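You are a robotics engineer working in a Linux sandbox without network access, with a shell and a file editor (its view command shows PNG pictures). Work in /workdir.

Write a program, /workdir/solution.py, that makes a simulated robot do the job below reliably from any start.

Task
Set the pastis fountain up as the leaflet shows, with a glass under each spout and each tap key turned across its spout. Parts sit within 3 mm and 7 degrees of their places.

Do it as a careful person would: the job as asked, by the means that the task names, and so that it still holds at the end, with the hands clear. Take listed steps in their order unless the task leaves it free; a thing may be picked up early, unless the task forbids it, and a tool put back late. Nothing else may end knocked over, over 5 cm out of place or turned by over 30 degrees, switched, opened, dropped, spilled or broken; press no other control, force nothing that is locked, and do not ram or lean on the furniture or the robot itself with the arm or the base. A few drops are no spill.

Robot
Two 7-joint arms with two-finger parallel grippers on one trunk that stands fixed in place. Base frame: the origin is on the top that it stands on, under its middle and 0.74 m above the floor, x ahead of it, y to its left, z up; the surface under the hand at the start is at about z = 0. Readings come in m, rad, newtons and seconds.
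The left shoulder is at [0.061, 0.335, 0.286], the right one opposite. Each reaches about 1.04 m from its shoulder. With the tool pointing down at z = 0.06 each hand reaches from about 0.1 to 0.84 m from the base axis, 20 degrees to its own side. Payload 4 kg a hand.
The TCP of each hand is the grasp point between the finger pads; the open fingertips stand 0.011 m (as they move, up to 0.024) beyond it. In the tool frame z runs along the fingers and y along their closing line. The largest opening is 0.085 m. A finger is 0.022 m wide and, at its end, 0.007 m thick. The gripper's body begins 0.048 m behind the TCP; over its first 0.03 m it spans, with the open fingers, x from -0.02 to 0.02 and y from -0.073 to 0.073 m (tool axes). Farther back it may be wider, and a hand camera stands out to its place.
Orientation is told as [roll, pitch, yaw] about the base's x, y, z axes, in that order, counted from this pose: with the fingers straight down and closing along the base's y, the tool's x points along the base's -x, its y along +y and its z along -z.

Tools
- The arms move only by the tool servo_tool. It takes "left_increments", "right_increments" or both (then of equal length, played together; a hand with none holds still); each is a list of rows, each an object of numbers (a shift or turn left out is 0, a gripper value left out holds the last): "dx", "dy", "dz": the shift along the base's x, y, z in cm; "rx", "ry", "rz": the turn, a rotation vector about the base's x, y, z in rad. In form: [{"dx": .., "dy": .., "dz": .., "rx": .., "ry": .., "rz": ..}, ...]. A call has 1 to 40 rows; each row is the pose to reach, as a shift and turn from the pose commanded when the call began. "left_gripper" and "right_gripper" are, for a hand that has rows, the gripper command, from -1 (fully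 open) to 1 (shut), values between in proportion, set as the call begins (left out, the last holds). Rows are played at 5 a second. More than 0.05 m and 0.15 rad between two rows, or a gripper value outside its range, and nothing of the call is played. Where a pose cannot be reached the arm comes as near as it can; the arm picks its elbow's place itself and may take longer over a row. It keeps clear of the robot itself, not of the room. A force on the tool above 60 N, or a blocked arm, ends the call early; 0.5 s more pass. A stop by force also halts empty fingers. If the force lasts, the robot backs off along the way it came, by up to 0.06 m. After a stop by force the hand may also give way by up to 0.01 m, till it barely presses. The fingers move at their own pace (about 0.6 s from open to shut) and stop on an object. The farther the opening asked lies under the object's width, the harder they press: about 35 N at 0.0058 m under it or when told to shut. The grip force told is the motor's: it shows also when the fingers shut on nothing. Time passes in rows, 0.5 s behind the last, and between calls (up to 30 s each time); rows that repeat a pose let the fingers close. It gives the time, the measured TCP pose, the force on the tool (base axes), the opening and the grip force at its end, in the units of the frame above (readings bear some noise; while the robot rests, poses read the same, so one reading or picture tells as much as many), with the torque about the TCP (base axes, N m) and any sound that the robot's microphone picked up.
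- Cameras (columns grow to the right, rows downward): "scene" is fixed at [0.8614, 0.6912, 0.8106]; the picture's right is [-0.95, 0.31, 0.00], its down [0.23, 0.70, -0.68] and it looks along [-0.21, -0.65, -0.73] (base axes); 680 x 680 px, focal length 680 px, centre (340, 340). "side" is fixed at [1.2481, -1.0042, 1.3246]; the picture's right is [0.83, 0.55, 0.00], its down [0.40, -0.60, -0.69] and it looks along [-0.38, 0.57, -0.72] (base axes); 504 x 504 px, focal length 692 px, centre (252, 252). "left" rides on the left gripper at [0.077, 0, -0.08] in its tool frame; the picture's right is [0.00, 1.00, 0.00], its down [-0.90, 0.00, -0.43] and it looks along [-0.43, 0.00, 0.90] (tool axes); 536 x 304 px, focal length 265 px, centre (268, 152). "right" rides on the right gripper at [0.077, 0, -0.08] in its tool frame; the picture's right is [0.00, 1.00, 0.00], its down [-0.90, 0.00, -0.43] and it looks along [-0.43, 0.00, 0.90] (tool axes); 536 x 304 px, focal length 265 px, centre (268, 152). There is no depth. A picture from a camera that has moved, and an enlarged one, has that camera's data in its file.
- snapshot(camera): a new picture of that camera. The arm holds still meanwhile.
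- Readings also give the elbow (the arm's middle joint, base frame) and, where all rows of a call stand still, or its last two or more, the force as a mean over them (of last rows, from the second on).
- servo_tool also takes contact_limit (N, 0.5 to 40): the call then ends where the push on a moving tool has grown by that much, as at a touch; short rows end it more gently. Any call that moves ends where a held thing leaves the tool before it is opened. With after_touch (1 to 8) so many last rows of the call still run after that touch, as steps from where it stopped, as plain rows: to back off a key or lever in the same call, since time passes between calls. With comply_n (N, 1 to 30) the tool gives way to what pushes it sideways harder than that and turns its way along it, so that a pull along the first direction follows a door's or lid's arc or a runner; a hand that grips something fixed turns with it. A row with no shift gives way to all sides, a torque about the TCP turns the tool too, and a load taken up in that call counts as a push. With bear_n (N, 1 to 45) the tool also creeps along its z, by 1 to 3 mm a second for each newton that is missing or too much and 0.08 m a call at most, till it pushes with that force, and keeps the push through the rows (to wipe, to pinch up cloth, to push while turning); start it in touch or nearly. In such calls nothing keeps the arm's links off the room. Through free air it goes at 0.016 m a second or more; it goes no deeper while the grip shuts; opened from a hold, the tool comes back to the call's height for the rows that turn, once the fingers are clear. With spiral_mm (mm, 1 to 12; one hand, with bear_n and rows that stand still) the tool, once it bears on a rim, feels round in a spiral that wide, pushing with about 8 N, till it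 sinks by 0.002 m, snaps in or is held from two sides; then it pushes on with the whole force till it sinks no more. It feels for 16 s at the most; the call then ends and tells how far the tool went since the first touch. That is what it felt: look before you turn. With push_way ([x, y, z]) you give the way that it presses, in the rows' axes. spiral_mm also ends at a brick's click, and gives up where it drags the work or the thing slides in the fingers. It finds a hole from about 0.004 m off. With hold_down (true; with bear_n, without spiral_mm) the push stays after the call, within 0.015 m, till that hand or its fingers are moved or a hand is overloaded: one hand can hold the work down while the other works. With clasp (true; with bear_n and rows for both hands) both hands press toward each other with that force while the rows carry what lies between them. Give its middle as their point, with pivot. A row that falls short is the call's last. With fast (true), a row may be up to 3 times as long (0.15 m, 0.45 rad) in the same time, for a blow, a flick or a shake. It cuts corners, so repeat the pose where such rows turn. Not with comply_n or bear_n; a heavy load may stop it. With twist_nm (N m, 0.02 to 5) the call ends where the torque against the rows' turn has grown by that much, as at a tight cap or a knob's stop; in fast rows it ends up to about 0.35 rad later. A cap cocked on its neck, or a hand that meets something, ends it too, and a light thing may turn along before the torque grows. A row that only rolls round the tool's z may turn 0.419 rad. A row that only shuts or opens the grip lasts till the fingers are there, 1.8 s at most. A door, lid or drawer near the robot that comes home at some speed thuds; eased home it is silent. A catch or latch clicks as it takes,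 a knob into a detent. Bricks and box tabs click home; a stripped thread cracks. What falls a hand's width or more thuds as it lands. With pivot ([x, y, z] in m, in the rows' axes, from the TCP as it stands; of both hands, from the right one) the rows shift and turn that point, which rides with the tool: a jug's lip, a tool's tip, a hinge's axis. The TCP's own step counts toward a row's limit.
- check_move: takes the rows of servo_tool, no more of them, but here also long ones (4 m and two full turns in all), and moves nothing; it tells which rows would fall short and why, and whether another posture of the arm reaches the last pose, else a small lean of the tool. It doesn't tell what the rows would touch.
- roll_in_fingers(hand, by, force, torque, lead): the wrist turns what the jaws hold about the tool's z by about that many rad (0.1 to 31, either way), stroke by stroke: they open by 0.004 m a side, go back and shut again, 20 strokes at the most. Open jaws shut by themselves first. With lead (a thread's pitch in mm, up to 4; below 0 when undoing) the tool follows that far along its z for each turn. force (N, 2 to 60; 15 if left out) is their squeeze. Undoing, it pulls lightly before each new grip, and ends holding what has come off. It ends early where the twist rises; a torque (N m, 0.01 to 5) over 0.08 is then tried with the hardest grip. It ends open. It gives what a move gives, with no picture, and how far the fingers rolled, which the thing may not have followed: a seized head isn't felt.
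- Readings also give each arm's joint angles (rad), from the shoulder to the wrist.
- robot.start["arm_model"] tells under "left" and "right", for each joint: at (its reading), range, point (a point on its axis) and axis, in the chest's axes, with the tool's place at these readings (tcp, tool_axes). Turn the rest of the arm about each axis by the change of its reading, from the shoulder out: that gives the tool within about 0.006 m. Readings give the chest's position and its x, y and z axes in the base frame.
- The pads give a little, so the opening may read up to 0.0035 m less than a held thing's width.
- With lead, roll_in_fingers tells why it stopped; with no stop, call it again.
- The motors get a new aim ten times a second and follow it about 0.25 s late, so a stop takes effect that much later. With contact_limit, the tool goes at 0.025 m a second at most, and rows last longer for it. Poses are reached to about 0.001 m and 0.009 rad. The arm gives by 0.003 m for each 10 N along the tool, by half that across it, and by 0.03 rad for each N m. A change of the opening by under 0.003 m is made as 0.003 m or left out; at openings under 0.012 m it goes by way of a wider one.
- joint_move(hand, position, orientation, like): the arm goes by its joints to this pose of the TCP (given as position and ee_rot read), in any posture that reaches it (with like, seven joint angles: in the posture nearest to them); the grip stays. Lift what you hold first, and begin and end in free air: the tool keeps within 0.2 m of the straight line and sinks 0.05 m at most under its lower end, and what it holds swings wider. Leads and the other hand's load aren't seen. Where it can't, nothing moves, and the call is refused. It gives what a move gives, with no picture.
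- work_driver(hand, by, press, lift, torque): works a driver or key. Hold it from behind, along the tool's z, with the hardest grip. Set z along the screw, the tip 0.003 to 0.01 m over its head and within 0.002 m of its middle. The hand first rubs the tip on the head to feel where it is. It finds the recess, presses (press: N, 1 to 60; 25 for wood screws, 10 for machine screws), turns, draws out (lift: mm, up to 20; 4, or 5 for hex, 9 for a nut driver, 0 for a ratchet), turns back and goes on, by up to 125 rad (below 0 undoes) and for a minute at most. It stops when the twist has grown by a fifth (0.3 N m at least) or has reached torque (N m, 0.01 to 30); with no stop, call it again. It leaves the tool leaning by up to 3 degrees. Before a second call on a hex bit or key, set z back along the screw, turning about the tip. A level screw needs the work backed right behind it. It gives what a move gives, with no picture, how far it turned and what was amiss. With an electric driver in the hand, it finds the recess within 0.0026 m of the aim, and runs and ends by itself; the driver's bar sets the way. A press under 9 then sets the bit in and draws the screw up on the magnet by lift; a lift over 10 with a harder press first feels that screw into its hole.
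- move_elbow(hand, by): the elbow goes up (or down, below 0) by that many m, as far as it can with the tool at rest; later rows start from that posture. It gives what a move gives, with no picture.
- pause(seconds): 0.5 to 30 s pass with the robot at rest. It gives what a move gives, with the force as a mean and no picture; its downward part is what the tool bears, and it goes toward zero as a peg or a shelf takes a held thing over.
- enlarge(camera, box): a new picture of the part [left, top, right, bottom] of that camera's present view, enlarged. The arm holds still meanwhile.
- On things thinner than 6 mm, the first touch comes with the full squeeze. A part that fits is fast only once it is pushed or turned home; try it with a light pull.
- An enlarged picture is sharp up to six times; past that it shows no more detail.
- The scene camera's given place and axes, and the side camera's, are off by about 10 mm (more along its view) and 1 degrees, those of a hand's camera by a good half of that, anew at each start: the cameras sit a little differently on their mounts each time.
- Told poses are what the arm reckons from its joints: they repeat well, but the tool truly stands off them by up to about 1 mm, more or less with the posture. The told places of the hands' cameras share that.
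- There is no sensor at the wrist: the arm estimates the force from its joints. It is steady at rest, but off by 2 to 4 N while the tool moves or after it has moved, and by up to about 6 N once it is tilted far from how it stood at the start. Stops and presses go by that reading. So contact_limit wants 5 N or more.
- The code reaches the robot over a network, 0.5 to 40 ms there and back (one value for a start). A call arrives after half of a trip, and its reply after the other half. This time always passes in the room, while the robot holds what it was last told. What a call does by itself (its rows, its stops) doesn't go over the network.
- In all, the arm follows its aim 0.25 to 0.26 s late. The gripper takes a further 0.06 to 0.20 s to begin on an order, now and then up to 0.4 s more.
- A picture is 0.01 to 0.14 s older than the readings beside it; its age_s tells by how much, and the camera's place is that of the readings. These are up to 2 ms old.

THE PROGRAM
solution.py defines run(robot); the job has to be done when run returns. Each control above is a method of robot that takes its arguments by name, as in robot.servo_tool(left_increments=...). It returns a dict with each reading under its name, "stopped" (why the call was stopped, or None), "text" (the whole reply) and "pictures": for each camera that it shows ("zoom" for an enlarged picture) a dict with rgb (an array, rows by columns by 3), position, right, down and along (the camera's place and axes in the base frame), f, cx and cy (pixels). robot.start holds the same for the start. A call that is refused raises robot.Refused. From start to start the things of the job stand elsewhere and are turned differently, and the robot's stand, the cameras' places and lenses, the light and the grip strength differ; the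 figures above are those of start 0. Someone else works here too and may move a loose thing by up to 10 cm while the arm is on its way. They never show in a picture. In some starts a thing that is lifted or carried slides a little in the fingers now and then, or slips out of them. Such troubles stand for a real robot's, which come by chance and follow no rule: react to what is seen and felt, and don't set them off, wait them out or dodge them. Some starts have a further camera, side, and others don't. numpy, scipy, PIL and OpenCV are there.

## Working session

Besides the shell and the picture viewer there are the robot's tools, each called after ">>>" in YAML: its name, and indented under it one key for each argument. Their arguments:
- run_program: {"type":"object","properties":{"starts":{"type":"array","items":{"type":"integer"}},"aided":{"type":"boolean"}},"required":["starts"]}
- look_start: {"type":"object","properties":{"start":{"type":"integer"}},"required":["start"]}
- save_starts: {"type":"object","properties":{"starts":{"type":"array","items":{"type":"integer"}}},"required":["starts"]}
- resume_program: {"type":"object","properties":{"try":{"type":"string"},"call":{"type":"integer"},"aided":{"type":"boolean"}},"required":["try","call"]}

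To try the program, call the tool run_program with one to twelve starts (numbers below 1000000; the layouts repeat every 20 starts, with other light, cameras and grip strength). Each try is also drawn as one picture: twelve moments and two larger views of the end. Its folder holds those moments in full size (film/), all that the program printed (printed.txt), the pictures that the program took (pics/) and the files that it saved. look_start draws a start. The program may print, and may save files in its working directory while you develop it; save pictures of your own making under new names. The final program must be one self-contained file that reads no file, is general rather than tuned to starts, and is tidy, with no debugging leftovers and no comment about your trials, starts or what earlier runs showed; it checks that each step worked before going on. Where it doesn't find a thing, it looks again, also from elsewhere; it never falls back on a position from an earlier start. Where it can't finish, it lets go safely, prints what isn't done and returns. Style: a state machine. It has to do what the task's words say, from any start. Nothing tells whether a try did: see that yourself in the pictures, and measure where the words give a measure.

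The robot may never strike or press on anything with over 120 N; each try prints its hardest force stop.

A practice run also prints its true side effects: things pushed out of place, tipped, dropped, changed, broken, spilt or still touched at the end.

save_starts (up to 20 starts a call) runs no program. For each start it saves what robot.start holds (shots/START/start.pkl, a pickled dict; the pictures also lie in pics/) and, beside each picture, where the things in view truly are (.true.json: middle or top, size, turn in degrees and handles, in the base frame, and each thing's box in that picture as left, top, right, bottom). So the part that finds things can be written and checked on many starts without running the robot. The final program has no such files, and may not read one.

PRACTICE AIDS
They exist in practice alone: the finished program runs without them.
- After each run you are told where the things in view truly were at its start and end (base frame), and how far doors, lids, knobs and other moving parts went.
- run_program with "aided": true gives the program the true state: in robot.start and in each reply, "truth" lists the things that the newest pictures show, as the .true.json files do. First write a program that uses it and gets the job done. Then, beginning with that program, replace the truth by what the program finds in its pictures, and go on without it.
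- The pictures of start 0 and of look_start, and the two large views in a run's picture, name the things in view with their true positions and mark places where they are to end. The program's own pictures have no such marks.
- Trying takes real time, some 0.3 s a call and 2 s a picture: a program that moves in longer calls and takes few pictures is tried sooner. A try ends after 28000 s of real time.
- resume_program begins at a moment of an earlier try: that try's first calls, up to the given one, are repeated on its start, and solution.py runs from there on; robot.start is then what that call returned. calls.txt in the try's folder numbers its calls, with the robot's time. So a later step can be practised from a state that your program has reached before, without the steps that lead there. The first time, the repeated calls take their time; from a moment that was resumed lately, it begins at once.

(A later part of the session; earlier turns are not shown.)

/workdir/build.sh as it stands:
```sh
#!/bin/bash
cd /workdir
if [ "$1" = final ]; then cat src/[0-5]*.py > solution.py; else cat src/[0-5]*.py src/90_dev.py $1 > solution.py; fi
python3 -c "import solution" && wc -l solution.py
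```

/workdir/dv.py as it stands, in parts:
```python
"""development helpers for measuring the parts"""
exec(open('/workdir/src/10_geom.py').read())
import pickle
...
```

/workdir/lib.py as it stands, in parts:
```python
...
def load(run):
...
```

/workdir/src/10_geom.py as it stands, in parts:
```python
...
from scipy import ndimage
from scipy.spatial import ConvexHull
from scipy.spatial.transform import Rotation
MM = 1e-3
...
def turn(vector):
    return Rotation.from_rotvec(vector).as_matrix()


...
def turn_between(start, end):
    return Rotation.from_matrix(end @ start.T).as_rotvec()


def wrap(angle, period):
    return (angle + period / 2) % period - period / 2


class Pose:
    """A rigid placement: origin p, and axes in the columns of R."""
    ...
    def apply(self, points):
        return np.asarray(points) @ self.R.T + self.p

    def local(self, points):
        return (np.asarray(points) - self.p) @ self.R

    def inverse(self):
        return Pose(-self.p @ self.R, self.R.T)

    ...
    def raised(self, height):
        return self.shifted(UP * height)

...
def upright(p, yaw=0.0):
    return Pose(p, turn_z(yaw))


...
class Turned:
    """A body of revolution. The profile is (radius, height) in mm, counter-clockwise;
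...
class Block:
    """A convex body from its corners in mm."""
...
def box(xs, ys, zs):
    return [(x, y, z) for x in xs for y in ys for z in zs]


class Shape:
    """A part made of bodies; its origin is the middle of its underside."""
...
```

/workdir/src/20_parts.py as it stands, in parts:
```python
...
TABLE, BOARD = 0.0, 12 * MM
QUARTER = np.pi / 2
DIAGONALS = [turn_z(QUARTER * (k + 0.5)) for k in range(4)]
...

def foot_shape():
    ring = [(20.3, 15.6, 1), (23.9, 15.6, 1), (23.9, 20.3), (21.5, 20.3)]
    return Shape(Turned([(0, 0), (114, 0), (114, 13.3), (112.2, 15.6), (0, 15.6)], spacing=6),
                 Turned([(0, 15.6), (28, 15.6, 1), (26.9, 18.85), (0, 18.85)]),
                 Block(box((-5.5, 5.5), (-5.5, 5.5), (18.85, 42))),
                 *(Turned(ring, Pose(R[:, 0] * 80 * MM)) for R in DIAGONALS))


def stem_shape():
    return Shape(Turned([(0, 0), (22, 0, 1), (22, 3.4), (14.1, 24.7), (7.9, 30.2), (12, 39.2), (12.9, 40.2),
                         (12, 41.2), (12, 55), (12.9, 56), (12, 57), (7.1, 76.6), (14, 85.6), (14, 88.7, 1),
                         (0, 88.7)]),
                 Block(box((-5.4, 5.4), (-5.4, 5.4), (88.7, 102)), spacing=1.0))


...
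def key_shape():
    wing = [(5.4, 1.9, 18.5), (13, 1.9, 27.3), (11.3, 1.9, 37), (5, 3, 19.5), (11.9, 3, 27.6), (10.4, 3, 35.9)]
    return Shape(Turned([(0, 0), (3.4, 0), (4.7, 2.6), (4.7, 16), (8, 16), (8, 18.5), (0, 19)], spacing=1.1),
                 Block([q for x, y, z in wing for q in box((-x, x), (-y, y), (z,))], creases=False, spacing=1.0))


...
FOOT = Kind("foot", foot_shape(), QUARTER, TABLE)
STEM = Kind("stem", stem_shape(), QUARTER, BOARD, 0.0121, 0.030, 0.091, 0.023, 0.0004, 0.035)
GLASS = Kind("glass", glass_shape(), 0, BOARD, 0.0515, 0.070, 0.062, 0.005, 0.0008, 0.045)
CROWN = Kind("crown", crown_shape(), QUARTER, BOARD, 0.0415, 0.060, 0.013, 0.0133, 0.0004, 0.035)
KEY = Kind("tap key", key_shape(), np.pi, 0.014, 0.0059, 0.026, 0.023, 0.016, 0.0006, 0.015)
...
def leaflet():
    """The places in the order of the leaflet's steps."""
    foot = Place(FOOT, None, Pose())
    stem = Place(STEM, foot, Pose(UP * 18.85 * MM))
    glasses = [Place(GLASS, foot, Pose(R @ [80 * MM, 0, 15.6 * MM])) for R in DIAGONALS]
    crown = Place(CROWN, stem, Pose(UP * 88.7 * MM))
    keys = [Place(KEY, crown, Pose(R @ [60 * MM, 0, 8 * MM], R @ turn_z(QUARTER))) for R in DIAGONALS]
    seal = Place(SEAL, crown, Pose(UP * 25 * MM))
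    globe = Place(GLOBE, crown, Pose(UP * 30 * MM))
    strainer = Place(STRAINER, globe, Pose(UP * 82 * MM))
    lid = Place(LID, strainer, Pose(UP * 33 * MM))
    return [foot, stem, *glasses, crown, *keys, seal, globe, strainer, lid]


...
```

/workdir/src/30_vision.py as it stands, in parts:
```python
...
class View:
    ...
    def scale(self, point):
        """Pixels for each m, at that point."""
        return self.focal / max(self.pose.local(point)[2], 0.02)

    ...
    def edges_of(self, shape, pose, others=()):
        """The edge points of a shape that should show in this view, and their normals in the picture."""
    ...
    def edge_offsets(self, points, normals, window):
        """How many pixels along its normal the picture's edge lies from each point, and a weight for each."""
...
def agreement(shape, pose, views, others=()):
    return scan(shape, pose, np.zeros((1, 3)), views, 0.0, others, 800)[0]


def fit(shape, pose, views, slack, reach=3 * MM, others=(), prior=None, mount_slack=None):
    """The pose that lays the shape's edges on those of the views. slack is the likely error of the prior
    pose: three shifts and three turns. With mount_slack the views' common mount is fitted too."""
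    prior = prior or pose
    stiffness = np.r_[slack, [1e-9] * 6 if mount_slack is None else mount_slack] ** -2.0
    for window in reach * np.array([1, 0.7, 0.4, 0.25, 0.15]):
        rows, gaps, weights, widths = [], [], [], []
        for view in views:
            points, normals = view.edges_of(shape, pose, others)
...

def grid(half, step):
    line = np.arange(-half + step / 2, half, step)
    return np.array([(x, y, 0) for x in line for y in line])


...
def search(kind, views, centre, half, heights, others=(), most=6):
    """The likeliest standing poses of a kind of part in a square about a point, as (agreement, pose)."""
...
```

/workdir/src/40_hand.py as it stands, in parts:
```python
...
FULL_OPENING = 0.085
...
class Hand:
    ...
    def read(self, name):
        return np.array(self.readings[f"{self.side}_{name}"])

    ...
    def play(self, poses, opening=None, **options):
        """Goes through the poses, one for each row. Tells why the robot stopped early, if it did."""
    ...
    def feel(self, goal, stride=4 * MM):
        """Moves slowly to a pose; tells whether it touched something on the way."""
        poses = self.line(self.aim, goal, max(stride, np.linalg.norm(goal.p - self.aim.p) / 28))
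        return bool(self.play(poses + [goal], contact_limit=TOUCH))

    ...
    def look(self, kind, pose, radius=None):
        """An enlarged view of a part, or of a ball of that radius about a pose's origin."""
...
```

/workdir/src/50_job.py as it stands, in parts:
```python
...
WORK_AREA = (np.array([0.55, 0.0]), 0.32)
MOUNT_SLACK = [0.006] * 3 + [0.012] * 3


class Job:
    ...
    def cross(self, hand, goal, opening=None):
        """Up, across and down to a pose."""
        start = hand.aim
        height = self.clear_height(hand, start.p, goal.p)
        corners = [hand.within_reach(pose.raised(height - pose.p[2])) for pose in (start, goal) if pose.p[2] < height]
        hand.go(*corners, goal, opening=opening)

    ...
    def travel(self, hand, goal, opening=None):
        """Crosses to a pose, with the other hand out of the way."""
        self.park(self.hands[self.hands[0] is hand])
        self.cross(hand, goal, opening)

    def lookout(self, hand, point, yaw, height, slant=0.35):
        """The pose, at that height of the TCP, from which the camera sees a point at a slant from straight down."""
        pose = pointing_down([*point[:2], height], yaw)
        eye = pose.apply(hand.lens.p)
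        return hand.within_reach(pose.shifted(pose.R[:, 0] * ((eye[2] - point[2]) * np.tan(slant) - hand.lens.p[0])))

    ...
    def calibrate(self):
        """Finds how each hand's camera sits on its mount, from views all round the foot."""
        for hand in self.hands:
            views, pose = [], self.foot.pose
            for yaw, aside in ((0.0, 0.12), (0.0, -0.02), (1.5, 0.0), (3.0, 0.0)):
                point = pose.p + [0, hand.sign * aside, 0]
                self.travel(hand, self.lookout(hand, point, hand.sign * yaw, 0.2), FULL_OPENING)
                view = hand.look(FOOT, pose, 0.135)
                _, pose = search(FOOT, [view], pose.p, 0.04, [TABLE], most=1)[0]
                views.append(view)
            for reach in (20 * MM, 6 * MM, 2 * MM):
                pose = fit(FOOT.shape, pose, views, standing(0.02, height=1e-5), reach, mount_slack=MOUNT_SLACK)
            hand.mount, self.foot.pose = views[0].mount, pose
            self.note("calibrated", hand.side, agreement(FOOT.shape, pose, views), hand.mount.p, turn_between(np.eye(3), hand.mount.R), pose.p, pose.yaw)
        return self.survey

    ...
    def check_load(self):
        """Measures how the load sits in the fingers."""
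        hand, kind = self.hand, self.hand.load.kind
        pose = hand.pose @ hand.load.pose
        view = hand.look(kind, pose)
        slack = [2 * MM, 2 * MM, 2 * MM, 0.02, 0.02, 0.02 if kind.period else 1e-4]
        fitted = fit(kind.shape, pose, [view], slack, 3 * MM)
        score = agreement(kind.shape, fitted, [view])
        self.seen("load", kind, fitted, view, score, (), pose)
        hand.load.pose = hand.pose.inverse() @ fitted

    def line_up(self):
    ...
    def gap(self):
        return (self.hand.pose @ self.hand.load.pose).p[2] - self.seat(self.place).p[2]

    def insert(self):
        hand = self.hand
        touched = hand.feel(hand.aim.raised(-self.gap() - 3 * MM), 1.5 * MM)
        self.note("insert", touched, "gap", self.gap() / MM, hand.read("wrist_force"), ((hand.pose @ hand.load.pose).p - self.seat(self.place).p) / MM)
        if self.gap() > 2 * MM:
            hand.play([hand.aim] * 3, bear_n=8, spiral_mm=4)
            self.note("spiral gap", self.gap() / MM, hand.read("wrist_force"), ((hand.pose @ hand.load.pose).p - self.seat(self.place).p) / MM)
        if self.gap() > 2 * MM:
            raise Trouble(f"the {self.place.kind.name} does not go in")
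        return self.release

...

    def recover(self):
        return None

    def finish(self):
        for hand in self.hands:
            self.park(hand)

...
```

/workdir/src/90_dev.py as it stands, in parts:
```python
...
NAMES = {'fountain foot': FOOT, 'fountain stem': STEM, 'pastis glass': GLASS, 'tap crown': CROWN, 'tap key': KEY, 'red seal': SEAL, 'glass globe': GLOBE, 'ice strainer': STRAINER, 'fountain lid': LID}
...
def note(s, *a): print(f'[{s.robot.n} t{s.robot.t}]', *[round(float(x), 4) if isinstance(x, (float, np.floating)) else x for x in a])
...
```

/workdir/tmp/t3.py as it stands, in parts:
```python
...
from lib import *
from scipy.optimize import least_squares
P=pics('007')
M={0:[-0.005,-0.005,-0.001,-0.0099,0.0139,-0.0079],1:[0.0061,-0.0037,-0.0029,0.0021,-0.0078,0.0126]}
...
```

View /workdir/tmp/a.png

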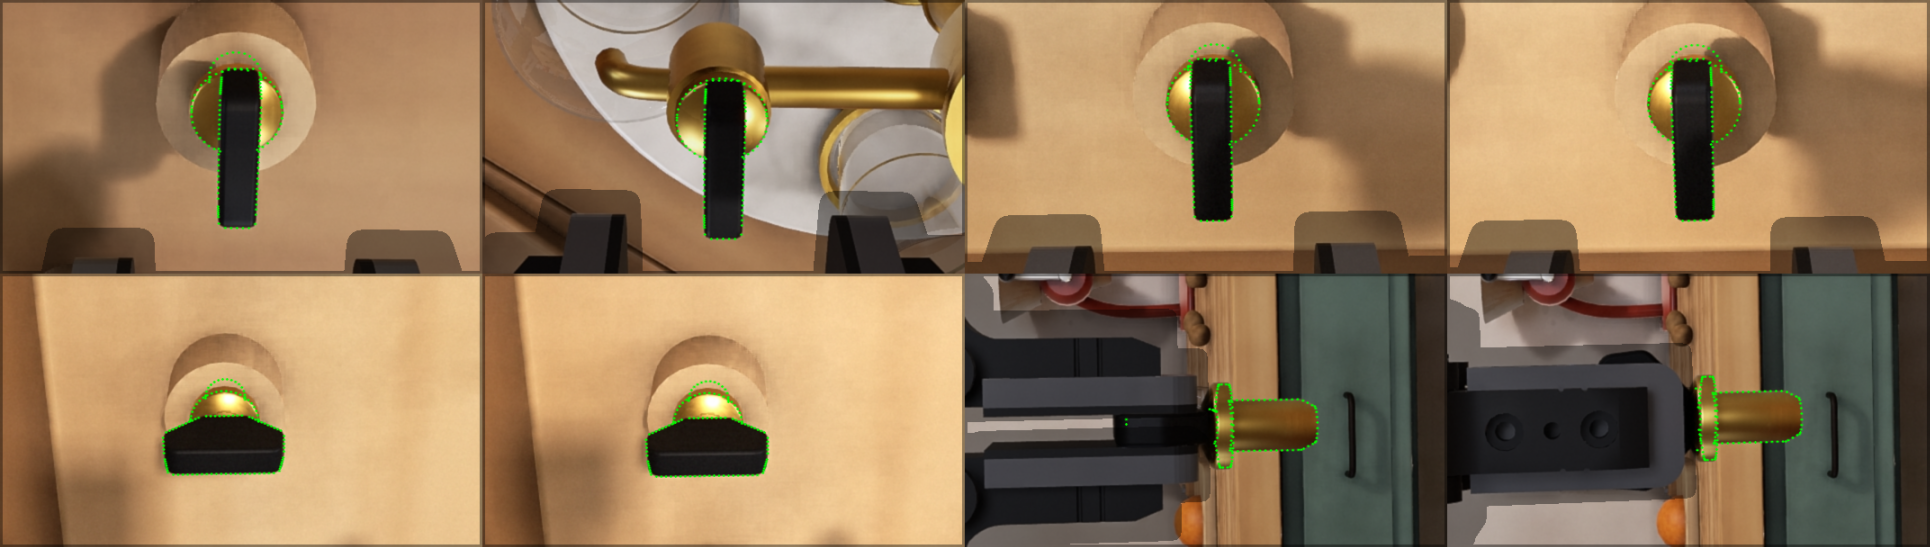

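```bash
cd /workdir && python3 - <<'E'
import re
s=open('/workdir/src/20_parts.py').read()
i=s.index('def foot_shape'); j=s.index('def stem_shape')
s=s[:i]+'''def foot_shape():
    ring = [(20.4, 16, 1), (23.9, 16, 1), (23.9, 20.6), (21.4, 20.6)]
    return Shape(Turned([(0, 0), (114, 0), (114, 13.4), (112.4, 16), (0, 16)], spacing=4),
                 Turned([(0, 16), (27.9, 16, 1), (26.8, 19.5), (0, 19.5)]),
                 Block(box((-5.5, 5.5), (-5.5, 5.5), (19.5, 42.3))),
                 *(Turned(ring, Pose(R[:, 0] * 80 * MM)) for R in DIAGONALS))


'''+s[j:]
s=s.replace("wing = [(5.4, 1.9, 18.5), (13, 1.9, 27.3), (11.3, 1.9, 37), (5, 3, 19.5), (11.9, 3, 27.6), (10.4, 3, 35.9)]","wing = [(5, 2.9, 18.6), (13, 2.9, 26.9), (11.5, 2.9, 34.6), (10.3, 1.6, 36.9)]")
s=s.replace("(8, 16), (8, 18.5), (0, 19)]","(7.9, 16), (7.9, 17.7), (0, 19.5)]")
s=s.replace("UP * 18.85 * MM","UP * 19.7 * MM").replace("[80 * MM, 0, 15.6 * MM]","[80 * MM, 0, 16 * MM]").replace("UP * 88.7 * MM","UP * 88.3 * MM")
s=s.replace("0.091, 0.023,","0.091, 0.0225,").replace("0.013, 0.0133,","0.013, 0.0137,")
open('/workdir/src/20_parts.py','w').write(s)

s=open('/workdir/src/30_vision.py').read()
i=s.index('def fit('); j=s.index('def grid')
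s=s[:i]+'''def fit(shape, pose, views, slack, reach=3 * MM, others=(), prior=None):
    """The pose that lays the shape's edges on those of the views, which are sought within a reach.
    slack is the likely error of the prior pose: three shifts and three turns."""
    prior, stiffness = prior or pose, np.asarray(slack, float) ** -2
    for window in reach * np.array([1, 0.7, 0.4, 0.25, 0.15]):
        rows, gaps, weights, widths = [], [], [], []
        for view in views:
            points, normals = view.edges_of(shape, pose, others)
            if len(points):
                pixels = max(2.0, window * view.scale(pose.apply(shape.middle)))
                offsets, strengths = view.edge_offsets(points, normals, pixels)
                q = view.pose.local(points)
                push = view.focal / q[:, 2:] * np.c_[normals, -(normals * q[:, :2]).sum(1) / q[:, 2]] @ view.pose.R.T
                rows.append(np.c_[push, np.cross(points - pose.p, push)])
                gaps.append(offsets)
                weights.append(strengths)
                widths.append(np.full(len(points), pixels / 4))
        if not rows:
            break
        rows, gaps, weights, widths = (np.concatenate(column) for column in (rows, gaps, weights, widths))
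        drift = np.r_[pose.p - prior.p, turn_between(prior.R, pose.R)]
        step = np.zeros(6)
        for _ in range(10):
            trust = 0.2 * weights / (1 + ((rows @ step - gaps) / widths) ** 2)
            step = np.linalg.solve(rows.T @ (trust[:, None] * rows) + np.diag(stiffness),
                                   rows.T @ (trust * gaps) - stiffness * drift)
        pose = Pose(pose.p + step[:3], turn(step[3:]) @ pose.R)
    return pose


def solve_mount(views, poses):
    """The mount that makes the poses of the foot in these views one upright pose on the table; and that pose."""
    seen = [view.pose.inverse() @ pose for view, pose in zip(views, poses)]

    def unpack(x):
        return Pose(x[:3], turn(x[3:6])), upright([x[6], x[7], TABLE], x[8])

    def misfit(x):
        mount, foot = unpack(x)
        errors = [x[:3] / (6 * MM), x[3:6] / 0.012]
        for view, relative in zip(views, seen):
            pose = view.told @ mount @ relative
            errors += [(pose.p - foot.p) / (0.4 * MM), turn_between(foot.R, pose.R) / 0.002]
        return np.concatenate(errors)

    first = np.r_[np.zeros(6), poses[0].p[:2], poses[0].yaw]
    return unpack(least_squares(misfit, first, x_scale=MM, loss="soft_l1", f_scale=2).x)


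'''+s[j:]
open('/workdir/src/30_vision.py','w').write(s)
s=open('/workdir/src/10_geom.py').read()
s=s.replace("from scipy.spatial import ConvexHull","from scipy.optimize import least_squares\nfrom scipy.spatial import ConvexHull")
open('/workdir/src/10_geom.py','w').write(s)

s=open('/workdir/src/50_job.py').read()
i=s.index('            views, pose = [], self.foot.pose'); j=s.index('        return self.survey')
s=s[:i]+'''            views, poses = [], []
            for yaw, aside in ((0.0, 0.12), (0.0, -0.02), (1.5, 0.0), (3.0, 0.0)):
                point = self.foot.pose.p + [0, hand.sign * aside, 0]
                self.travel(hand, self.lookout(hand, point, hand.sign * yaw, 0.2), FULL_OPENING)
                view = hand.look(FOOT, self.foot.pose, 0.135)
                _, pose = search(FOOT, [view], self.foot.pose.p, 0.04, [TABLE], most=1)[0]
                pose = upright(pose.p, self.foot.pose.yaw + wrap(pose.yaw - self.foot.pose.yaw, QUARTER))
                for reach in (6 * MM, 3 * MM):
                    pose = fit(FOOT.shape, pose, [view], [0.01] * 3 + [0.03] * 3, reach)
                self.seen("calibrate", FOOT, pose, view, agreement(FOOT.shape, pose, [view]))
                views.append(view)
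                poses.append(pose)
            hand.mount, self.foot.pose = solve_mount(views, poses)
            self.note("calibrated", hand.side, hand.mount.p, turn_between(np.eye(3), hand.mount.R), self.foot.pose.p, self.foot.pose.yaw)
'''+s[j:]
s=s.replace("MOUNT_SLACK = [0.006] * 3 + [0.012] * 3\n","")
s=s.replace('''        touched = hand.feel(hand.aim.raised(-self.gap() - 3 * MM), 1.5 * MM)''','''        touched = hand.feel(hand.aim.raised(-self.gap() + (1.2 * MM if self.place.kind is KEY else -0.3 * MM)), 1.5 * MM)''')
s=s.replace('''        if self.gap() > 2 * MM:
            hand.play([hand.aim] * 3, bear_n''','''        if self.gap() > 3 * MM and self.place.kind in (STEM, CROWN):
            hand.play([hand.aim] * 3, bear_n''').replace('''        if self.gap() > 2 * MM:
            raise''','''        if self.gap() > 3 * MM:
            raise''')
s=s.replace('''        hand.load.pose = hand.pose.inverse() @ fitted
''','''        if kind is not KEY:
            hand.load.pose = hand.pose.inverse() @ fitted
''')
s=s.replace('''    def recover(self):
        return None
''','''    def recover(self):
        self.robot.pause(seconds=2)
        for camera in ("scene", "left", "right"):
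            print([(t["name"], t["centre"], t["yaw"], t["tilt"]) for t in self.robot.snapshot(camera=camera).get("truth", []) if self.part and NAMES.get(t["name"]) is self.part.kind])
        return None
''')
open('/workdir/src/50_job.py','w').write(s)
E
./build.sh
```

```text
1027 solution.py
```

>>> run_program:
  starts: [0,1,2,3]
  aided: true

```text
start 0: the program ran to its end; ended at 102 s after 60 calls; force stops 0; side effects: none; picture: runs/008_start0/film.png
truly, at the start (base frame, m): fountain foot middle [0.583, 0.046, 0.021], turned 81.0 degrees; fountain stem middle [0.698, -0.144, 0.063], turned 90.0 degrees; pastis glass middle [0.507, 0.435, 0.049], turned 86.0 degrees; pastis glass middle [0.698, -0.322, 0.049], turned 90.0 degrees; pastis glass middle [0.698, -0.232, 0.049], turned 90.0 degrees; pastis glass middle [0.596, 0.429, 0.049], turned 86.0 degrees; tap crown middle [0.555, -0.182, 0.035], turned 90.0 degrees; tap key middle [0.716, 0.425, 0.033], turned 86.0 degrees; tap key middle [0.615, -0.317, 0.033], turned 90.0 degrees; tap key middle [0.555, -0.317, 0.033], turned 90.0 degrees; tap key middle [0.682, 0.367, 0.033], turned 86.0 degrees; red seal middle [0.485, -0.307, 0.025], turned 90.0 degrees; glass globe middle [0.522, 0.299, 0.067], turned 86.0 degrees; ice strainer middle [0.631, 0.256, 0.033], turned 86.0 degrees; fountain lid middle [0.712, 0.294, 0.03], turned 86.0 degrees; fountain leaflet middle [0.302, -0.111, 0.133], turned 91.0 degrees
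truly, at the end (base frame, m): fountain foot middle [0.583, 0.046, 0.021], turned 81.0 degrees; fountain stem middle [0.583, 0.046, 0.071], turned 82.0 degrees; pastis glass middle [0.507, 0.435, 0.049], turned 86.0 degrees; pastis glass middle [0.698, -0.322, 0.049], turned 90.0 degrees; pastis glass middle [0.693, -0.171, 0.049], turned 90.0 degrees; pastis glass middle [0.596, 0.429, 0.049], turned 86.0 degrees; tap crown middle [0.555, -0.182, 0.035], turned 90.0 degrees; tap key middle [0.716, 0.425, 0.033], turned 86.0 degrees; tap key middle [0.615, -0.317, 0.033], turned 90.0 degrees; tap key middle [0.555, -0.317, 0.033], turned 90.0 degrees; tap key middle [0.682, 0.367, 0.033], turned 86.0 degrees; red seal middle [0.485, -0.307, 0.025], turned 90.0 degrees; glass globe middle [0.522, 0.299, 0.067], turned 86.0 degrees; ice strainer middle [0.631, 0.256, 0.033], turned 86.0 degrees; fountain lid middle [0.712, 0.294, 0.03], turned 86.0 degrees; pale fountain parts board middle [0.595, -0.232, 0.015], turned 90.0 degrees
left [-0.0047 -0.0049 -0.0015] [-0.0105  0.0122 -0.0055] [0.5837 0.0445 0.    ] 1.4175
[13 t30.3] calibrate foot 0.93 [ 0.587   0.0426 -0.0022] 82.2 truth [0.583, 0.046, 0.021] [0.0, 0.042] 81.0 0 err [ 4.  -3.4 -2.2]
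[15 t32.4] calibrate foot 0.96 [ 0.5884  0.0424 -0.0019] 82.1 truth [0.583, 0.046, 0.021] [0.0, 0.042] 81.0 0 err [ 5.4 -3.6 -1.9]
[17 t37.0] calibrate foot 0.92 [ 0.579  0.041 -0.002] 82.2 truth [0.583, 0.046, 0.021] [0.0, 0.042] 81.0 0 err [-4. -5. -2.]
[19 t41.6] calibrate foot 0.89 [ 0.5771  0.05   -0.002 ] 82.2 truth [0.583, 0.046, 0.021] [0.0, 0.042] 81.0 0 err [-5.9  4.  -2. ]
[19 t41.6] calibrated right [ 0.0043 -0.0028 -0.0039] [ 0.0038 -0.0014  0.0093] [0.5829 0.0466 0.    ] 1.425
[32 t67.5] examine stem 0.79 [ 0.6981 -0.1437  0.012 ] 88.5 truth [0.698, -0.144, 0.063] [0.012, 0.114] 90.0 0 err [ 0.1  0.3 -0. ]
[39 t77.7] sight foot 0.93 [ 0.5825  0.0465 -0.    ] 81.6 truth [0.583, 0.046, 0.021] [0.0, 0.042] 81.0 0 err [-0.5  0.5 -0. ]
[41 t79.2] load stem 0.85 [0.5817 0.0467 0.0574] -98.3 moved [-0.2   0.08  0.31] [-0.3 -0.  -0. ] truth [0.582, 0.046, 0.108] [0.057, 0.16] 82.0 0 err [-0.3  0.7  0.4]
[42 t81.2] miss [0.3607 0.2964 0.0053]
[43 t82.1] miss [0.5877 0.2624 0.1062]
[44 t83.0] miss [ 0.1877 -0.5376  0.4062]
[45 t84.0] miss [ 0.1877 -0.5376  0.2062]
[46 t84.9] miss [ 0.1877 -0.5376  0.2062]
[47 t85.8] miss [-0.7401  0.3969 -0.6947]
[48 t86.7] miss [-0.4123  0.3624 -0.2938]
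[49 t87.7] miss [ 0.3614  0.2959 -0.2947]
[51 t93.7] insert False gap 0.9053 [0.5 1.4 0.7] [ 0.2614 -0.3041  0.9053]
[54 t95.8] verify stem 0.81 [0.5828 0.0462 0.0199] 81.6 moved [ 0.26 -0.3   0.21] [-0.1 -0.   0. ] truth [0.583, 0.046, 0.071] [0.02, 0.122] 82.0 0 err [-0.2  0.2 -0.1]
[56 t99.0] examine glass 0.05 [ 0.6924 -0.2255  0.012 ] -0.0 truth [0.693, -0.174, 0.049] [0.012, 0.086] 91.0 0 err [ -0.6 -51.5   0. ]
approach: the glass is not where it was
[('pastis glass', [0.507, 0.435, 0.049], 86.0, 0), ('pastis glass', [0.698, -0.322, 0.049], 90.0, 0), ('pastis glass', [0.693, -0.171, 0.049], 90.0, 0), ('pastis glass', [0.596, 0.429, 0.049], 86.0, 0)]
[('pastis glass', [0.507, 0.435, 0.049], 86.0, 0), ('pastis glass', [0.698, -0.322, 0.049], 90.0, 0), ('pastis glass', [0.693, -0.171, 0.049], 90.0, 0), ('pastis glass', [0.596, 0.429, 0.049], 86.0, 0)]
[('pastis glass', [0.507, 0.435, 0.049], 86.0, 0), ('pastis glass', [0.698, -0.322, 0.049], 90.0, 0), ('pastis glass', [0.693, -0.171, 0.049], 90.0, 0), ('pastis glass', [0.596, 0.429, 0.049], 86.0, 0)]

start 1: the program ran to its end; ended at 120 s after 71 calls; force stops 0; side effects: none; picture: runs/008_start1/film.png
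truly, at the start (base frame, m): fountain foot middle [0.583, 0.038, 0.021], turned 92.0 degrees; fountain stem middle [0.697, -0.154, 0.063], turned 88.0 degrees; pastis glass middle [0.507, 0.422, 0.049], turned 84.0 degrees; pastis glass middle [0.691, -0.332, 0.049], turned 88.0 degrees; pastis glass middle [0.694, -0.242, 0.049], turned 88.0 degrees; pastis glass middle [0.597, 0.413, 0.049], turned 84.0 degrees; tap crown middle [0.553, -0.187, 0.035], turned 88.0 degrees; tap key middle [0.717, 0.405, 0.033], turned 84.0 degrees; tap key middle [0.608, -0.324, 0.033], turned 88.0 degrees; tap key middle [0.548, -0.322, 0.033], turned 88.0 degrees; tap key middle [0.681, 0.349, 0.033], turned 84.0 degrees; red seal middle [0.479, -0.31, 0.025], turned 88.0 degrees; glass globe middle [0.518, 0.285, 0.067], turned 84.0 degrees; ice strainer middle [0.626, 0.239, 0.033], turned 84.0 degrees; fountain lid middle [0.708, 0.275, 0.03], turned 84.0 degrees; pale fountain parts board middle [0.591, -0.239, 0.015], turned 88.0 degrees
truly, at the end (base frame, m): fountain foot middle [0.583, 0.038, 0.021], turned 92.0 degrees; fountain stem middle [0.583, 0.039, 0.071], turned 92.0 degrees; pastis glass middle [0.507, 0.422, 0.049], turned 84.0 degrees; pastis glass middle [0.691, -0.332, 0.049], turned 88.0 degrees; pastis glass middle [0.641, -0.017, 0.053], turned 88.0 degrees; pastis glass middle [0.607, 0.347, 0.049], turned 87.0 degrees; tap crown middle [0.553, -0.187, 0.035], turned 88.0 degrees; tap key middle [0.717, 0.405, 0.033], turned 84.0 degrees; tap key middle [0.608, -0.324, 0.033], turned 88.0 degrees; tap key middle [0.548, -0.322, 0.033], turned 88.0 degrees; tap key middle [0.681, 0.349, 0.033], turned 84.0 degrees; red seal middle [0.479, -0.31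, 0.025], turned 88.0 degrees; glass globe middle [0.518, 0.285, 0.067], turned 84.0 degrees; ice strainer middle [0.626, 0.239, 0.033], turned 84.0 degrees; fountain lid middle [0.708, 0.275, 0.03], turned 84.0 degrees; dark fountain parts board middle [0.602, 0.322, 0.015], turned 84.0 degrees
4 -0.0007] 1.8 truth [0.583, 0.038, 0.021] [0.0, 0.042] 92.0 0 err [-1.1 -7.6 -0.7]
[19 t41.2] calibrated right [-0.0041 -0.003  -0.002 ] [-0.004  -0.0098 -0.0032] [0.5833 0.0378 0.    ] 0.0302
[32 t66.7] examine stem 0.71 [ 0.6975 -0.1546  0.012 ] 87.8 truth [0.697, -0.154, 0.063] [0.012, 0.114] 88.0 0 err [ 0.5 -0.6 -0. ]
[39 t76.5] sight foot 0.89 [ 0.5832  0.0378 -0.    ] 1.7 truth [0.583, 0.038, 0.021] [0.0, 0.042] 92.0 0 err [ 0.2 -0.2 -0. ]
[41 t77.9] load stem 0.77 [0.5824 0.0377 0.0567] -88.3 moved [-0.53 -0.07 -0.12] [-0.2  0.2  0. ] truth [0.582, 0.038, 0.108] [0.057, 0.159] 92.0 0 err [ 0.4 -0.3 -0.3]
[42 t79.9] miss [-0.4651 -0.913  -0.4335]
[43 t80.8] miss [ 0.0349  0.187  -0.6335]
[44 t85.7] insert False gap 0.3665 [-1.   0.  -1.5] [-0.0651 -0.013   0.3665]
[47 t87.9] verify stem 0.73 [0.5839 0.0384 0.02  ] 0.5 moved [0.64 0.58 0.31] [-0.2 -0.1 -1.2] truth [0.583, 0.039, 0.071] [0.02, 0.122] 92.0 0 err [ 0.9 -0.6  0. ]
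[49 t90.9] examine glass 0.64 [ 0.694  -0.2429  0.012 ] -0.0 truth [0.694, -0.242, 0.049] [0.012, 0.086] 88.0 0 err [-0.  -0.9  0. ]
[56 t101.0] sight foot 0.68 [ 0.5834  0.0377 -0.    ] 1.7 truth [0.583, 0.038, 0.021] [0.0, 0.042] 92.0 0 err [ 0.4 -0.3 -0. ]
[58 t103.3] load glass 0.52 [ 0.6421 -0.0181  0.0353] -67.4 moved [ 0.4  -0.19 -0.17] [-0.1 -0.1 -0. ] truth [0.642, -0.017, 0.073] [0.035, 0.11] 88.0 0 err [ 0.1 -1.1  0.3]
[59 t105.3] miss [ 0.8941 -0.1526 -0.1579]
[60 t106.2] miss [ 0.1941  0.6474 -0.2579]
[61 t108.3] insert False gap 0.1421 [0.1 1.  0.1] [-0.8059 -0.3526  0.1421]
[64 t110.5] verify glass 0.68 [ 0.6412 -0.0175  0.0162] 1.7 moved [-0.41 -0.28  0.16] [-0.2 -0.  -0. ] truth [0.641, -0.017, 0.053] [0.016, 0.09] 88.0 0 err [ 0.2 -0.5  0.2]
[67 t116.8] examine glass 0.04 [0.5897 0.4163 0.012 ] -0.0 truth [0.607, 0.347, 0.049] [0.012, 0.086] 87.0 0 err [-17.3  69.3   0. ]
approach: the glass is not where it was
[('pastis glass', [0.507, 0.422, 0.049], 84.0, 0), ('pastis glass', [0.691, -0.332, 0.049], 88.0, 0), ('pastis glass', [0.641, -0.017, 0.053], 88.0, 0), ('pastis glass', [0.607, 0.347, 0.049], 87.0, 0)]
[('pastis glass', [0.507, 0.422, 0.049], 84.0, 0), ('pastis glass', [0.691, -0.332, 0.049], 88.0, 0), ('pastis glass', [0.641, -0.017, 0.053], 88.0, 0), ('pastis glass', [0.607, 0.347, 0.049], 87.0, 0)]
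[('pastis glass', [0.507, 0.422, 0.049], 84.0, 0), ('pastis glass', [0.691, -0.332, 0.049], 88.0, 0), ('pastis glass', [0.641, -0.017, 0.053], 88.0, 0), ('pastis glass', [0.607, 0.347, 0.049], 87.0, 0)]

start 2: the program ran to its end; ended at 444 s after 272 calls; force stops 0; side effects: none; picture: runs/008_start2/film.png
truly, at the start (base frame, m): fountain foot middle [0.575, 0.05, 0.021], turned 90.0 degrees; fountain stem middle [0.693, -0.154, 0.063], turned 89.0 degrees; pastis glass middle [0.449, 0.428, 0.049], turned 87.0 degrees; pastis glass middle [0.691, -0.332, 0.049], turned 89.0 degrees; pastis glass middle [0.692, -0.242, 0.049], turned 89.0 degrees; pastis glass middle [0.539, 0.423, 0.049], turned 87.0 degrees; tap crown middle [0.55, -0.19, 0.035], turned 89.0 degrees; tap key middle [0.659, 0.422, 0.033], turned 87.0 degrees; tap key middle [0.608, -0.326, 0.033], turned 89.0 degrees; tap key middle [0.548, -0.325, 0.033], turned 89.0 degrees; tap key middle [0.626, 0.363, 0.033], turned 87.0 degrees; red seal middle [0.478, -0.314, 0.025], turned 89.0 degrees; glass globe middle [0.467, 0.292, 0.067], turned 87.0 degrees; ice strainer middle [0.577, 0.251, 0.033], turned 87.0 degrees; fountain lid middle [0.657, 0.291, 0.03], turned 87.0 degrees; fountain leaflet middle [0.282, -0.124, 0.133], turned 94.0 degrees
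truly, at the end (base frame, m): fountain foot middle [0.575, 0.05, 0.021], turned 90.0 degrees; fountain stem middle [0.575, 0.05, 0.071], turned 90.0 degrees; pastis glass middle [0.632, 0.106, 0.053], turned 86.0 degrees; pastis glass middle [0.519, -0.007, 0.053], turned 89.0 degrees; pastis glass middle [0.632, -0.006, 0.053], turned 90.0 degrees; pastis glass middle [0.519, 0.106, 0.053], turned 87.0 degrees; tap crown middle [0.575, 0.05, 0.131], turned 91.0 degrees; tap key middle [0.533, 0.091, 0.135], turned 46.0 degrees; tap key middle [0.618, 0.008, 0.135], turned 45.0 degrees; tap key middle [0.533, 0.007, 0.135], turned 136.0 degrees; tap key middle [0.618, 0.092, 0.135], turned 136.0 degrees; red seal middle [0.575, 0.05, 0.136], turned 89.0 degrees; glass globe middle [0.575, 0.049, 0.193], turned 87.0 degrees; ice strainer middle [0.575, 0.049, 0.241], turned 87.0 degrees; fountain lid middle [0.575, 0.049, 0.271], turned 87.0 degrees; dark fountain parts board middle [0.549, 0.333, 0.015], turned 87.0 degrees
.169, 0.175] 89.0 1 err [-0.3  0.8 -0.1]
[217 t352.8] miss [-0.4308  0.1151 -0.0154]
[218 t357.7] insert False gap -0.3154 [0.8 0.9 1.7] [-0.1308 -0.1849 -0.3154]
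[221 t359.5] verify seal 0.87 [0.5746 0.05   0.1322] 0.5 moved [-0.27 -0.11 -0.73] [ 0.1 -0.   0. ] truth [0.575, 0.05, 0.136] [0.133, 0.138] 89.0 0 err [-0.4 -0.  -0.8]
[224 t365.6] examine globe 0.68 [0.4661 0.2908 0.012 ] 0.0 truth [0.467, 0.292, 0.067] [0.012, 0.122] 87.0 0 err [-0.9 -1.2 -0. ]
[231 t377.3] sight crown 0.8 [0.5751 0.0483 0.1079] 0.5 truth [0.575, 0.05, 0.131] [0.108, 0.154] 91.0 0 err [ 0.1 -1.7 -0.1]
[233 t379.3] load globe 0.58 [0.5741 0.048  0.169 ] 67.5 moved [-0.31 -0.06 -0.17] [-0.  0.  0.] truth [0.575, 0.049, 0.224] [0.169, 0.28] 87.0 0 err [-0.9 -1.   0. ]
[234 t381.2] miss [-0.0991  0.5084 -0.0764]
[235 t385.1] insert False gap -0.0777 [-1.7  0.4 -1.5] [-0.4803 -0.3822 -0.0777]
[238 t387.1] verify globe 0.67 [0.5745 0.0486 0.1377] 0.5 moved [-0.57  0.22 -0.16] [-0.1  0.   0. ] truth [0.575, 0.049, 0.193] [0.138, 0.248] 87.0 0 err [-0.5 -0.4 -0.3]
[240 t390.8] examine strainer 0.92 [0.5759 0.2495 0.0119] 0.0 truth [0.577, 0.251, 0.033] [0.012, 0.053] 87.0 0 err [-1.1 -1.5 -0.1]
[247 t402.1] sight globe 0.71 [0.5747 0.0482 0.1379] 0.5 truth [0.575, 0.049, 0.193] [0.138, 0.248] 87.0 0 err [-0.3 -0.8 -0.1]
[249 t403.7] load strainer 0.86 [0.5753 0.049  0.2625] 67.6 moved [ 0.22  0.62 -0.79] [ 0.1  0.  -0. ] truth [0.576, 0.05, 0.284] [0.263, 0.304] 87.0 0 err [-0.7 -1.  -0.5]
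[250 t405.7] miss [0.0653 0.2312 0.1818]
[251 t411.8] insert False gap -0.3182 [-1.7  0.6  0.6] [-0.3347  0.1312 -0.3182]
[254 t414.2] verify strainer 0.87 [0.5744 0.0482 0.2192] 0.5 moved [-0.28 -0.04 -0.68] [0.  0.1 0. ] truth [0.575, 0.049, 0.241] [0.22, 0.261] 87.0 0 err [-0.6 -0.8 -0.8]
[256 t418.6] examine lid 0.89 [0.6566 0.2898 0.012 ] 0.0 truth [0.657, 0.291, 0.03] [0.012, 0.047] 87.0 0 err [-0.4 -1.2  0. ]
[264 t431.5] sight strainer 0.88 [0.5745 0.0479 0.2198] 0.5 truth [0.575, 0.049, 0.241] [0.22, 0.261] 87.0 0 err [-0.5 -1.1 -0.2]
[266 t433.1] load lid 0.77 [0.5742 0.0474 0.2765] 67.7 moved [-0.23 -0.77  0.66] [ 0.4 -0.3  0. ] truth [0.575, 0.049, 0.294] [0.276, 0.311] 87.0 0 err [-0.8 -1.6  0.5]
[267 t435.0] miss [-0.1084 -0.0903  0.2853]
[268 t437.7] insert False gap 0.5856 [-0.1  0.8  4.7] [-0.0193  0.0732  0.5856]
[271 t439.9] verify lid 0.81 [0.5744 0.0482 0.2536] 0.5 moved [-0.12  0.37  0.84] [ 0.3 -0.  -0. ] truth [0.575, 0.049, 0.271] [0.253, 0.288] 87.0 0 err [-0.6 -0.8  0.6]

start 3: the program ran to its end; ended at 444 s after 268 calls; force stops 0; side effects: none; picture: runs/008_start3/film.png
truly, at the start (base frame, m): fountain foot middle [0.577, 0.043, 0.021], turned 86.0 degrees; fountain stem middle [0.69, -0.145, 0.063], turned 90.0 degrees; pastis glass middle [0.444, 0.436, 0.049], turned 90.0 degrees; pastis glass middle [0.69, -0.323, 0.049], turned 90.0 degrees; pastis glass middle [0.69, -0.233, 0.049], turned 90.0 degrees; pastis glass middle [0.534, 0.436, 0.049], turned 90.0 degrees; tap crown middle [0.547, -0.183, 0.035], turned 90.0 degrees; tap key middle [0.654, 0.44, 0.033], turned 90.0 degrees; tap key middle [0.607, -0.318, 0.033], turned 90.0 degrees; tap key middle [0.547, -0.318, 0.033], turned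 90.0 degrees; tap key middle [0.624, 0.381, 0.033], turned 90.0 degrees; red seal middle [0.477, -0.308, 0.025], turned 90.0 degrees; glass globe middle [0.469, 0.301, 0.067], turned 90.0 degrees; ice strainer middle [0.58, 0.266, 0.033], turned 90.0 degrees; fountain lid middle [0.659, 0.309, 0.03], turned 90.0 degrees; fountain leaflet middle [0.294, -0.144, 0.133], turned 98.0 degrees
truly, at the end (base frame, m): fountain foot middle [0.577, 0.043, 0.021], turned 86.0 degrees; fountain stem middle [0.577, 0.043, 0.071], turned 86.0 degrees; pastis glass middle [0.638, 0.095, 0.053], turned 89.0 degrees; pastis glass middle [0.517, -0.01, 0.053], turned 91.0 degrees; pastis glass middle [0.629, -0.018, 0.053], turned 90.0 degrees; pastis glass middle [0.525, 0.104, 0.053], turned 90.0 degrees; tap crown middle [0.577, 0.044, 0.131], turned 87.0 degrees; tap key middle [0.537, 0.088, 0.135], turned 41.0 degrees; tap key middle [0.617, -0.001, 0.135], turned 42.0 degrees; tap key middle [0.533, 0.004, 0.135], turned 132.0 degrees; tap key middle [0.622, 0.084, 0.135], turned 132.0 degrees; red seal middle [0.577, 0.044, 0.136], turned 90.0 degrees; glass globe middle [0.578, 0.043, 0.193], turned 89.0 degrees; ice strainer middle [0.577, 0.043, 0.241], turned 90.0 degrees; fountain lid middle [0.577, 0.042, 0.271], turned 90.0 degrees; dark fountain parts board middle [0.549, 0.346, 0.015], turned 90.0 degrees
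0.0 1 err [-0.3  0.   0.6]
[213 t351.8] miss [ 0.2098  0.0897 -0.0931]
[214 t356.8] insert False gap 0.207 [0.6 0.4 1.5] [-0.0083 -0.1664  0.207 ]
[217 t358.6] verify seal 0.88 [0.5768 0.044  0.1327] 87.1 moved [-0.16 -0.3  -0.25] [ 0.2  0.1 -0. ] truth [0.577, 0.044, 0.136] [0.133, 0.138] 90.0 0 err [-0.2  0.  -0.3]
[220 t364.7] examine globe 0.74 [0.4679 0.3014 0.012 ] 0.0 truth [0.469, 0.301, 0.067] [0.012, 0.122] 90.0 0 err [-1.1  0.4 -0. ]
[227 t376.0] sight crown 0.77 [0.577  0.0437 0.108 ] 87.2 truth [0.577, 0.044, 0.131] [0.108, 0.154] 87.0 0 err [ 0.  -0.3 -0. ]
[229 t378.0] load globe 0.65 [0.5767 0.0439 0.1684] 67.4 moved [-0.43  0.59 -0.21] [-0.1 -0.1 -0. ] truth [0.577, 0.044, 0.224] [0.168, 0.279] 89.0 0 err [-0.3 -0.1  0.4]
[230 t380.0] miss [-0.0469  0.4663  0.2863]
[231 t384.1] insert False gap 0.0836 [-0.4 -2.  -2.2] [ 0.1719 -0.1234  0.0836]
[234 t386.2] verify globe 0.65 [0.5769 0.0437 0.1377] 87.2 moved [-0.1  -0.03 -0.26] [-0.1 -0.   0. ] truth [0.578, 0.043, 0.193] [0.138, 0.248] 89.0 0 err [-1.1  0.7 -0.3]
[236 t390.1] examine strainer 0.91 [0.5798 0.2663 0.0119] 0.0 truth [0.58, 0.266, 0.033] [0.012, 0.053] 90.0 0 err [-0.2  0.3 -0.1]
[243 t401.7] sight globe 0.76 [0.577  0.0435 0.1379] 87.2 truth [0.578, 0.043, 0.193] [0.138, 0.248] 89.0 0 err [-1.   0.5 -0.1]
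[245 t403.3] load strainer 0.87 [0.5763 0.0437 0.2627] 67.4 moved [-0.52  0.89 -0.11] [ 0.2  0.3 -0. ] truth [0.577, 0.043, 0.284] [0.263, 0.304] 90.0 0 err [-0.7  0.7 -0.3]
[246 t405.3] miss [-0.0501  0.0431 -0.1072]
[247 t411.4] insert False gap -0.2072 [ 0.1 -1.9  0. ] [-0.0501  0.2431 -0.2072]
[250 t413.6] verify strainer 0.85 [0.5764 0.0434 0.2195] 87.2 moved [-0.57 -0.08 -0.36] [-0. -0.  0.] truth [0.577, 0.043, 0.241] [0.22, 0.261] 90.0 0 err [-0.6  0.4 -0.5]
[252 t418.7] examine lid 0.89 [0.6581 0.3098 0.012 ] -0.0 truth [0.659, 0.309, 0.03] [0.012, 0.047] 90.0 0 err [-0.9  0.8  0. ]
[260 t432.0] sight strainer 0.8 [0.5768 0.0433 0.2199] 87.2 truth [0.577, 0.043, 0.241] [0.22, 0.261] 90.0 0 err [-0.2  0.3 -0.1]
[262 t433.6] load lid 0.85 [0.5759 0.044  0.2767] 67.6 moved [-0.9   0.55  0.7 ] [-0.3  0.6 -0. ] truth [0.577, 0.043, 0.293] [0.275, 0.312] 90.0 1 err [-1.1  1.   1.7]
[263 t435.6] miss [-0.4694  0.1577 -0.3336]
[264 t438.1] insert False gap 1.0624 [ 0.  -1.9  2.2] [ 0.1686 -0.1008  1.0624]
[267 t440.3] verify lid 0.85 [0.5767 0.0428 0.2535] 87.2 moved [-0.12 -0.44  0.62] [ 0.6 -0.2  0. ] truth [0.577, 0.042, 0.271] [0.253, 0.288] 90.0 0 err [-0.3  0.8  0.5]
```

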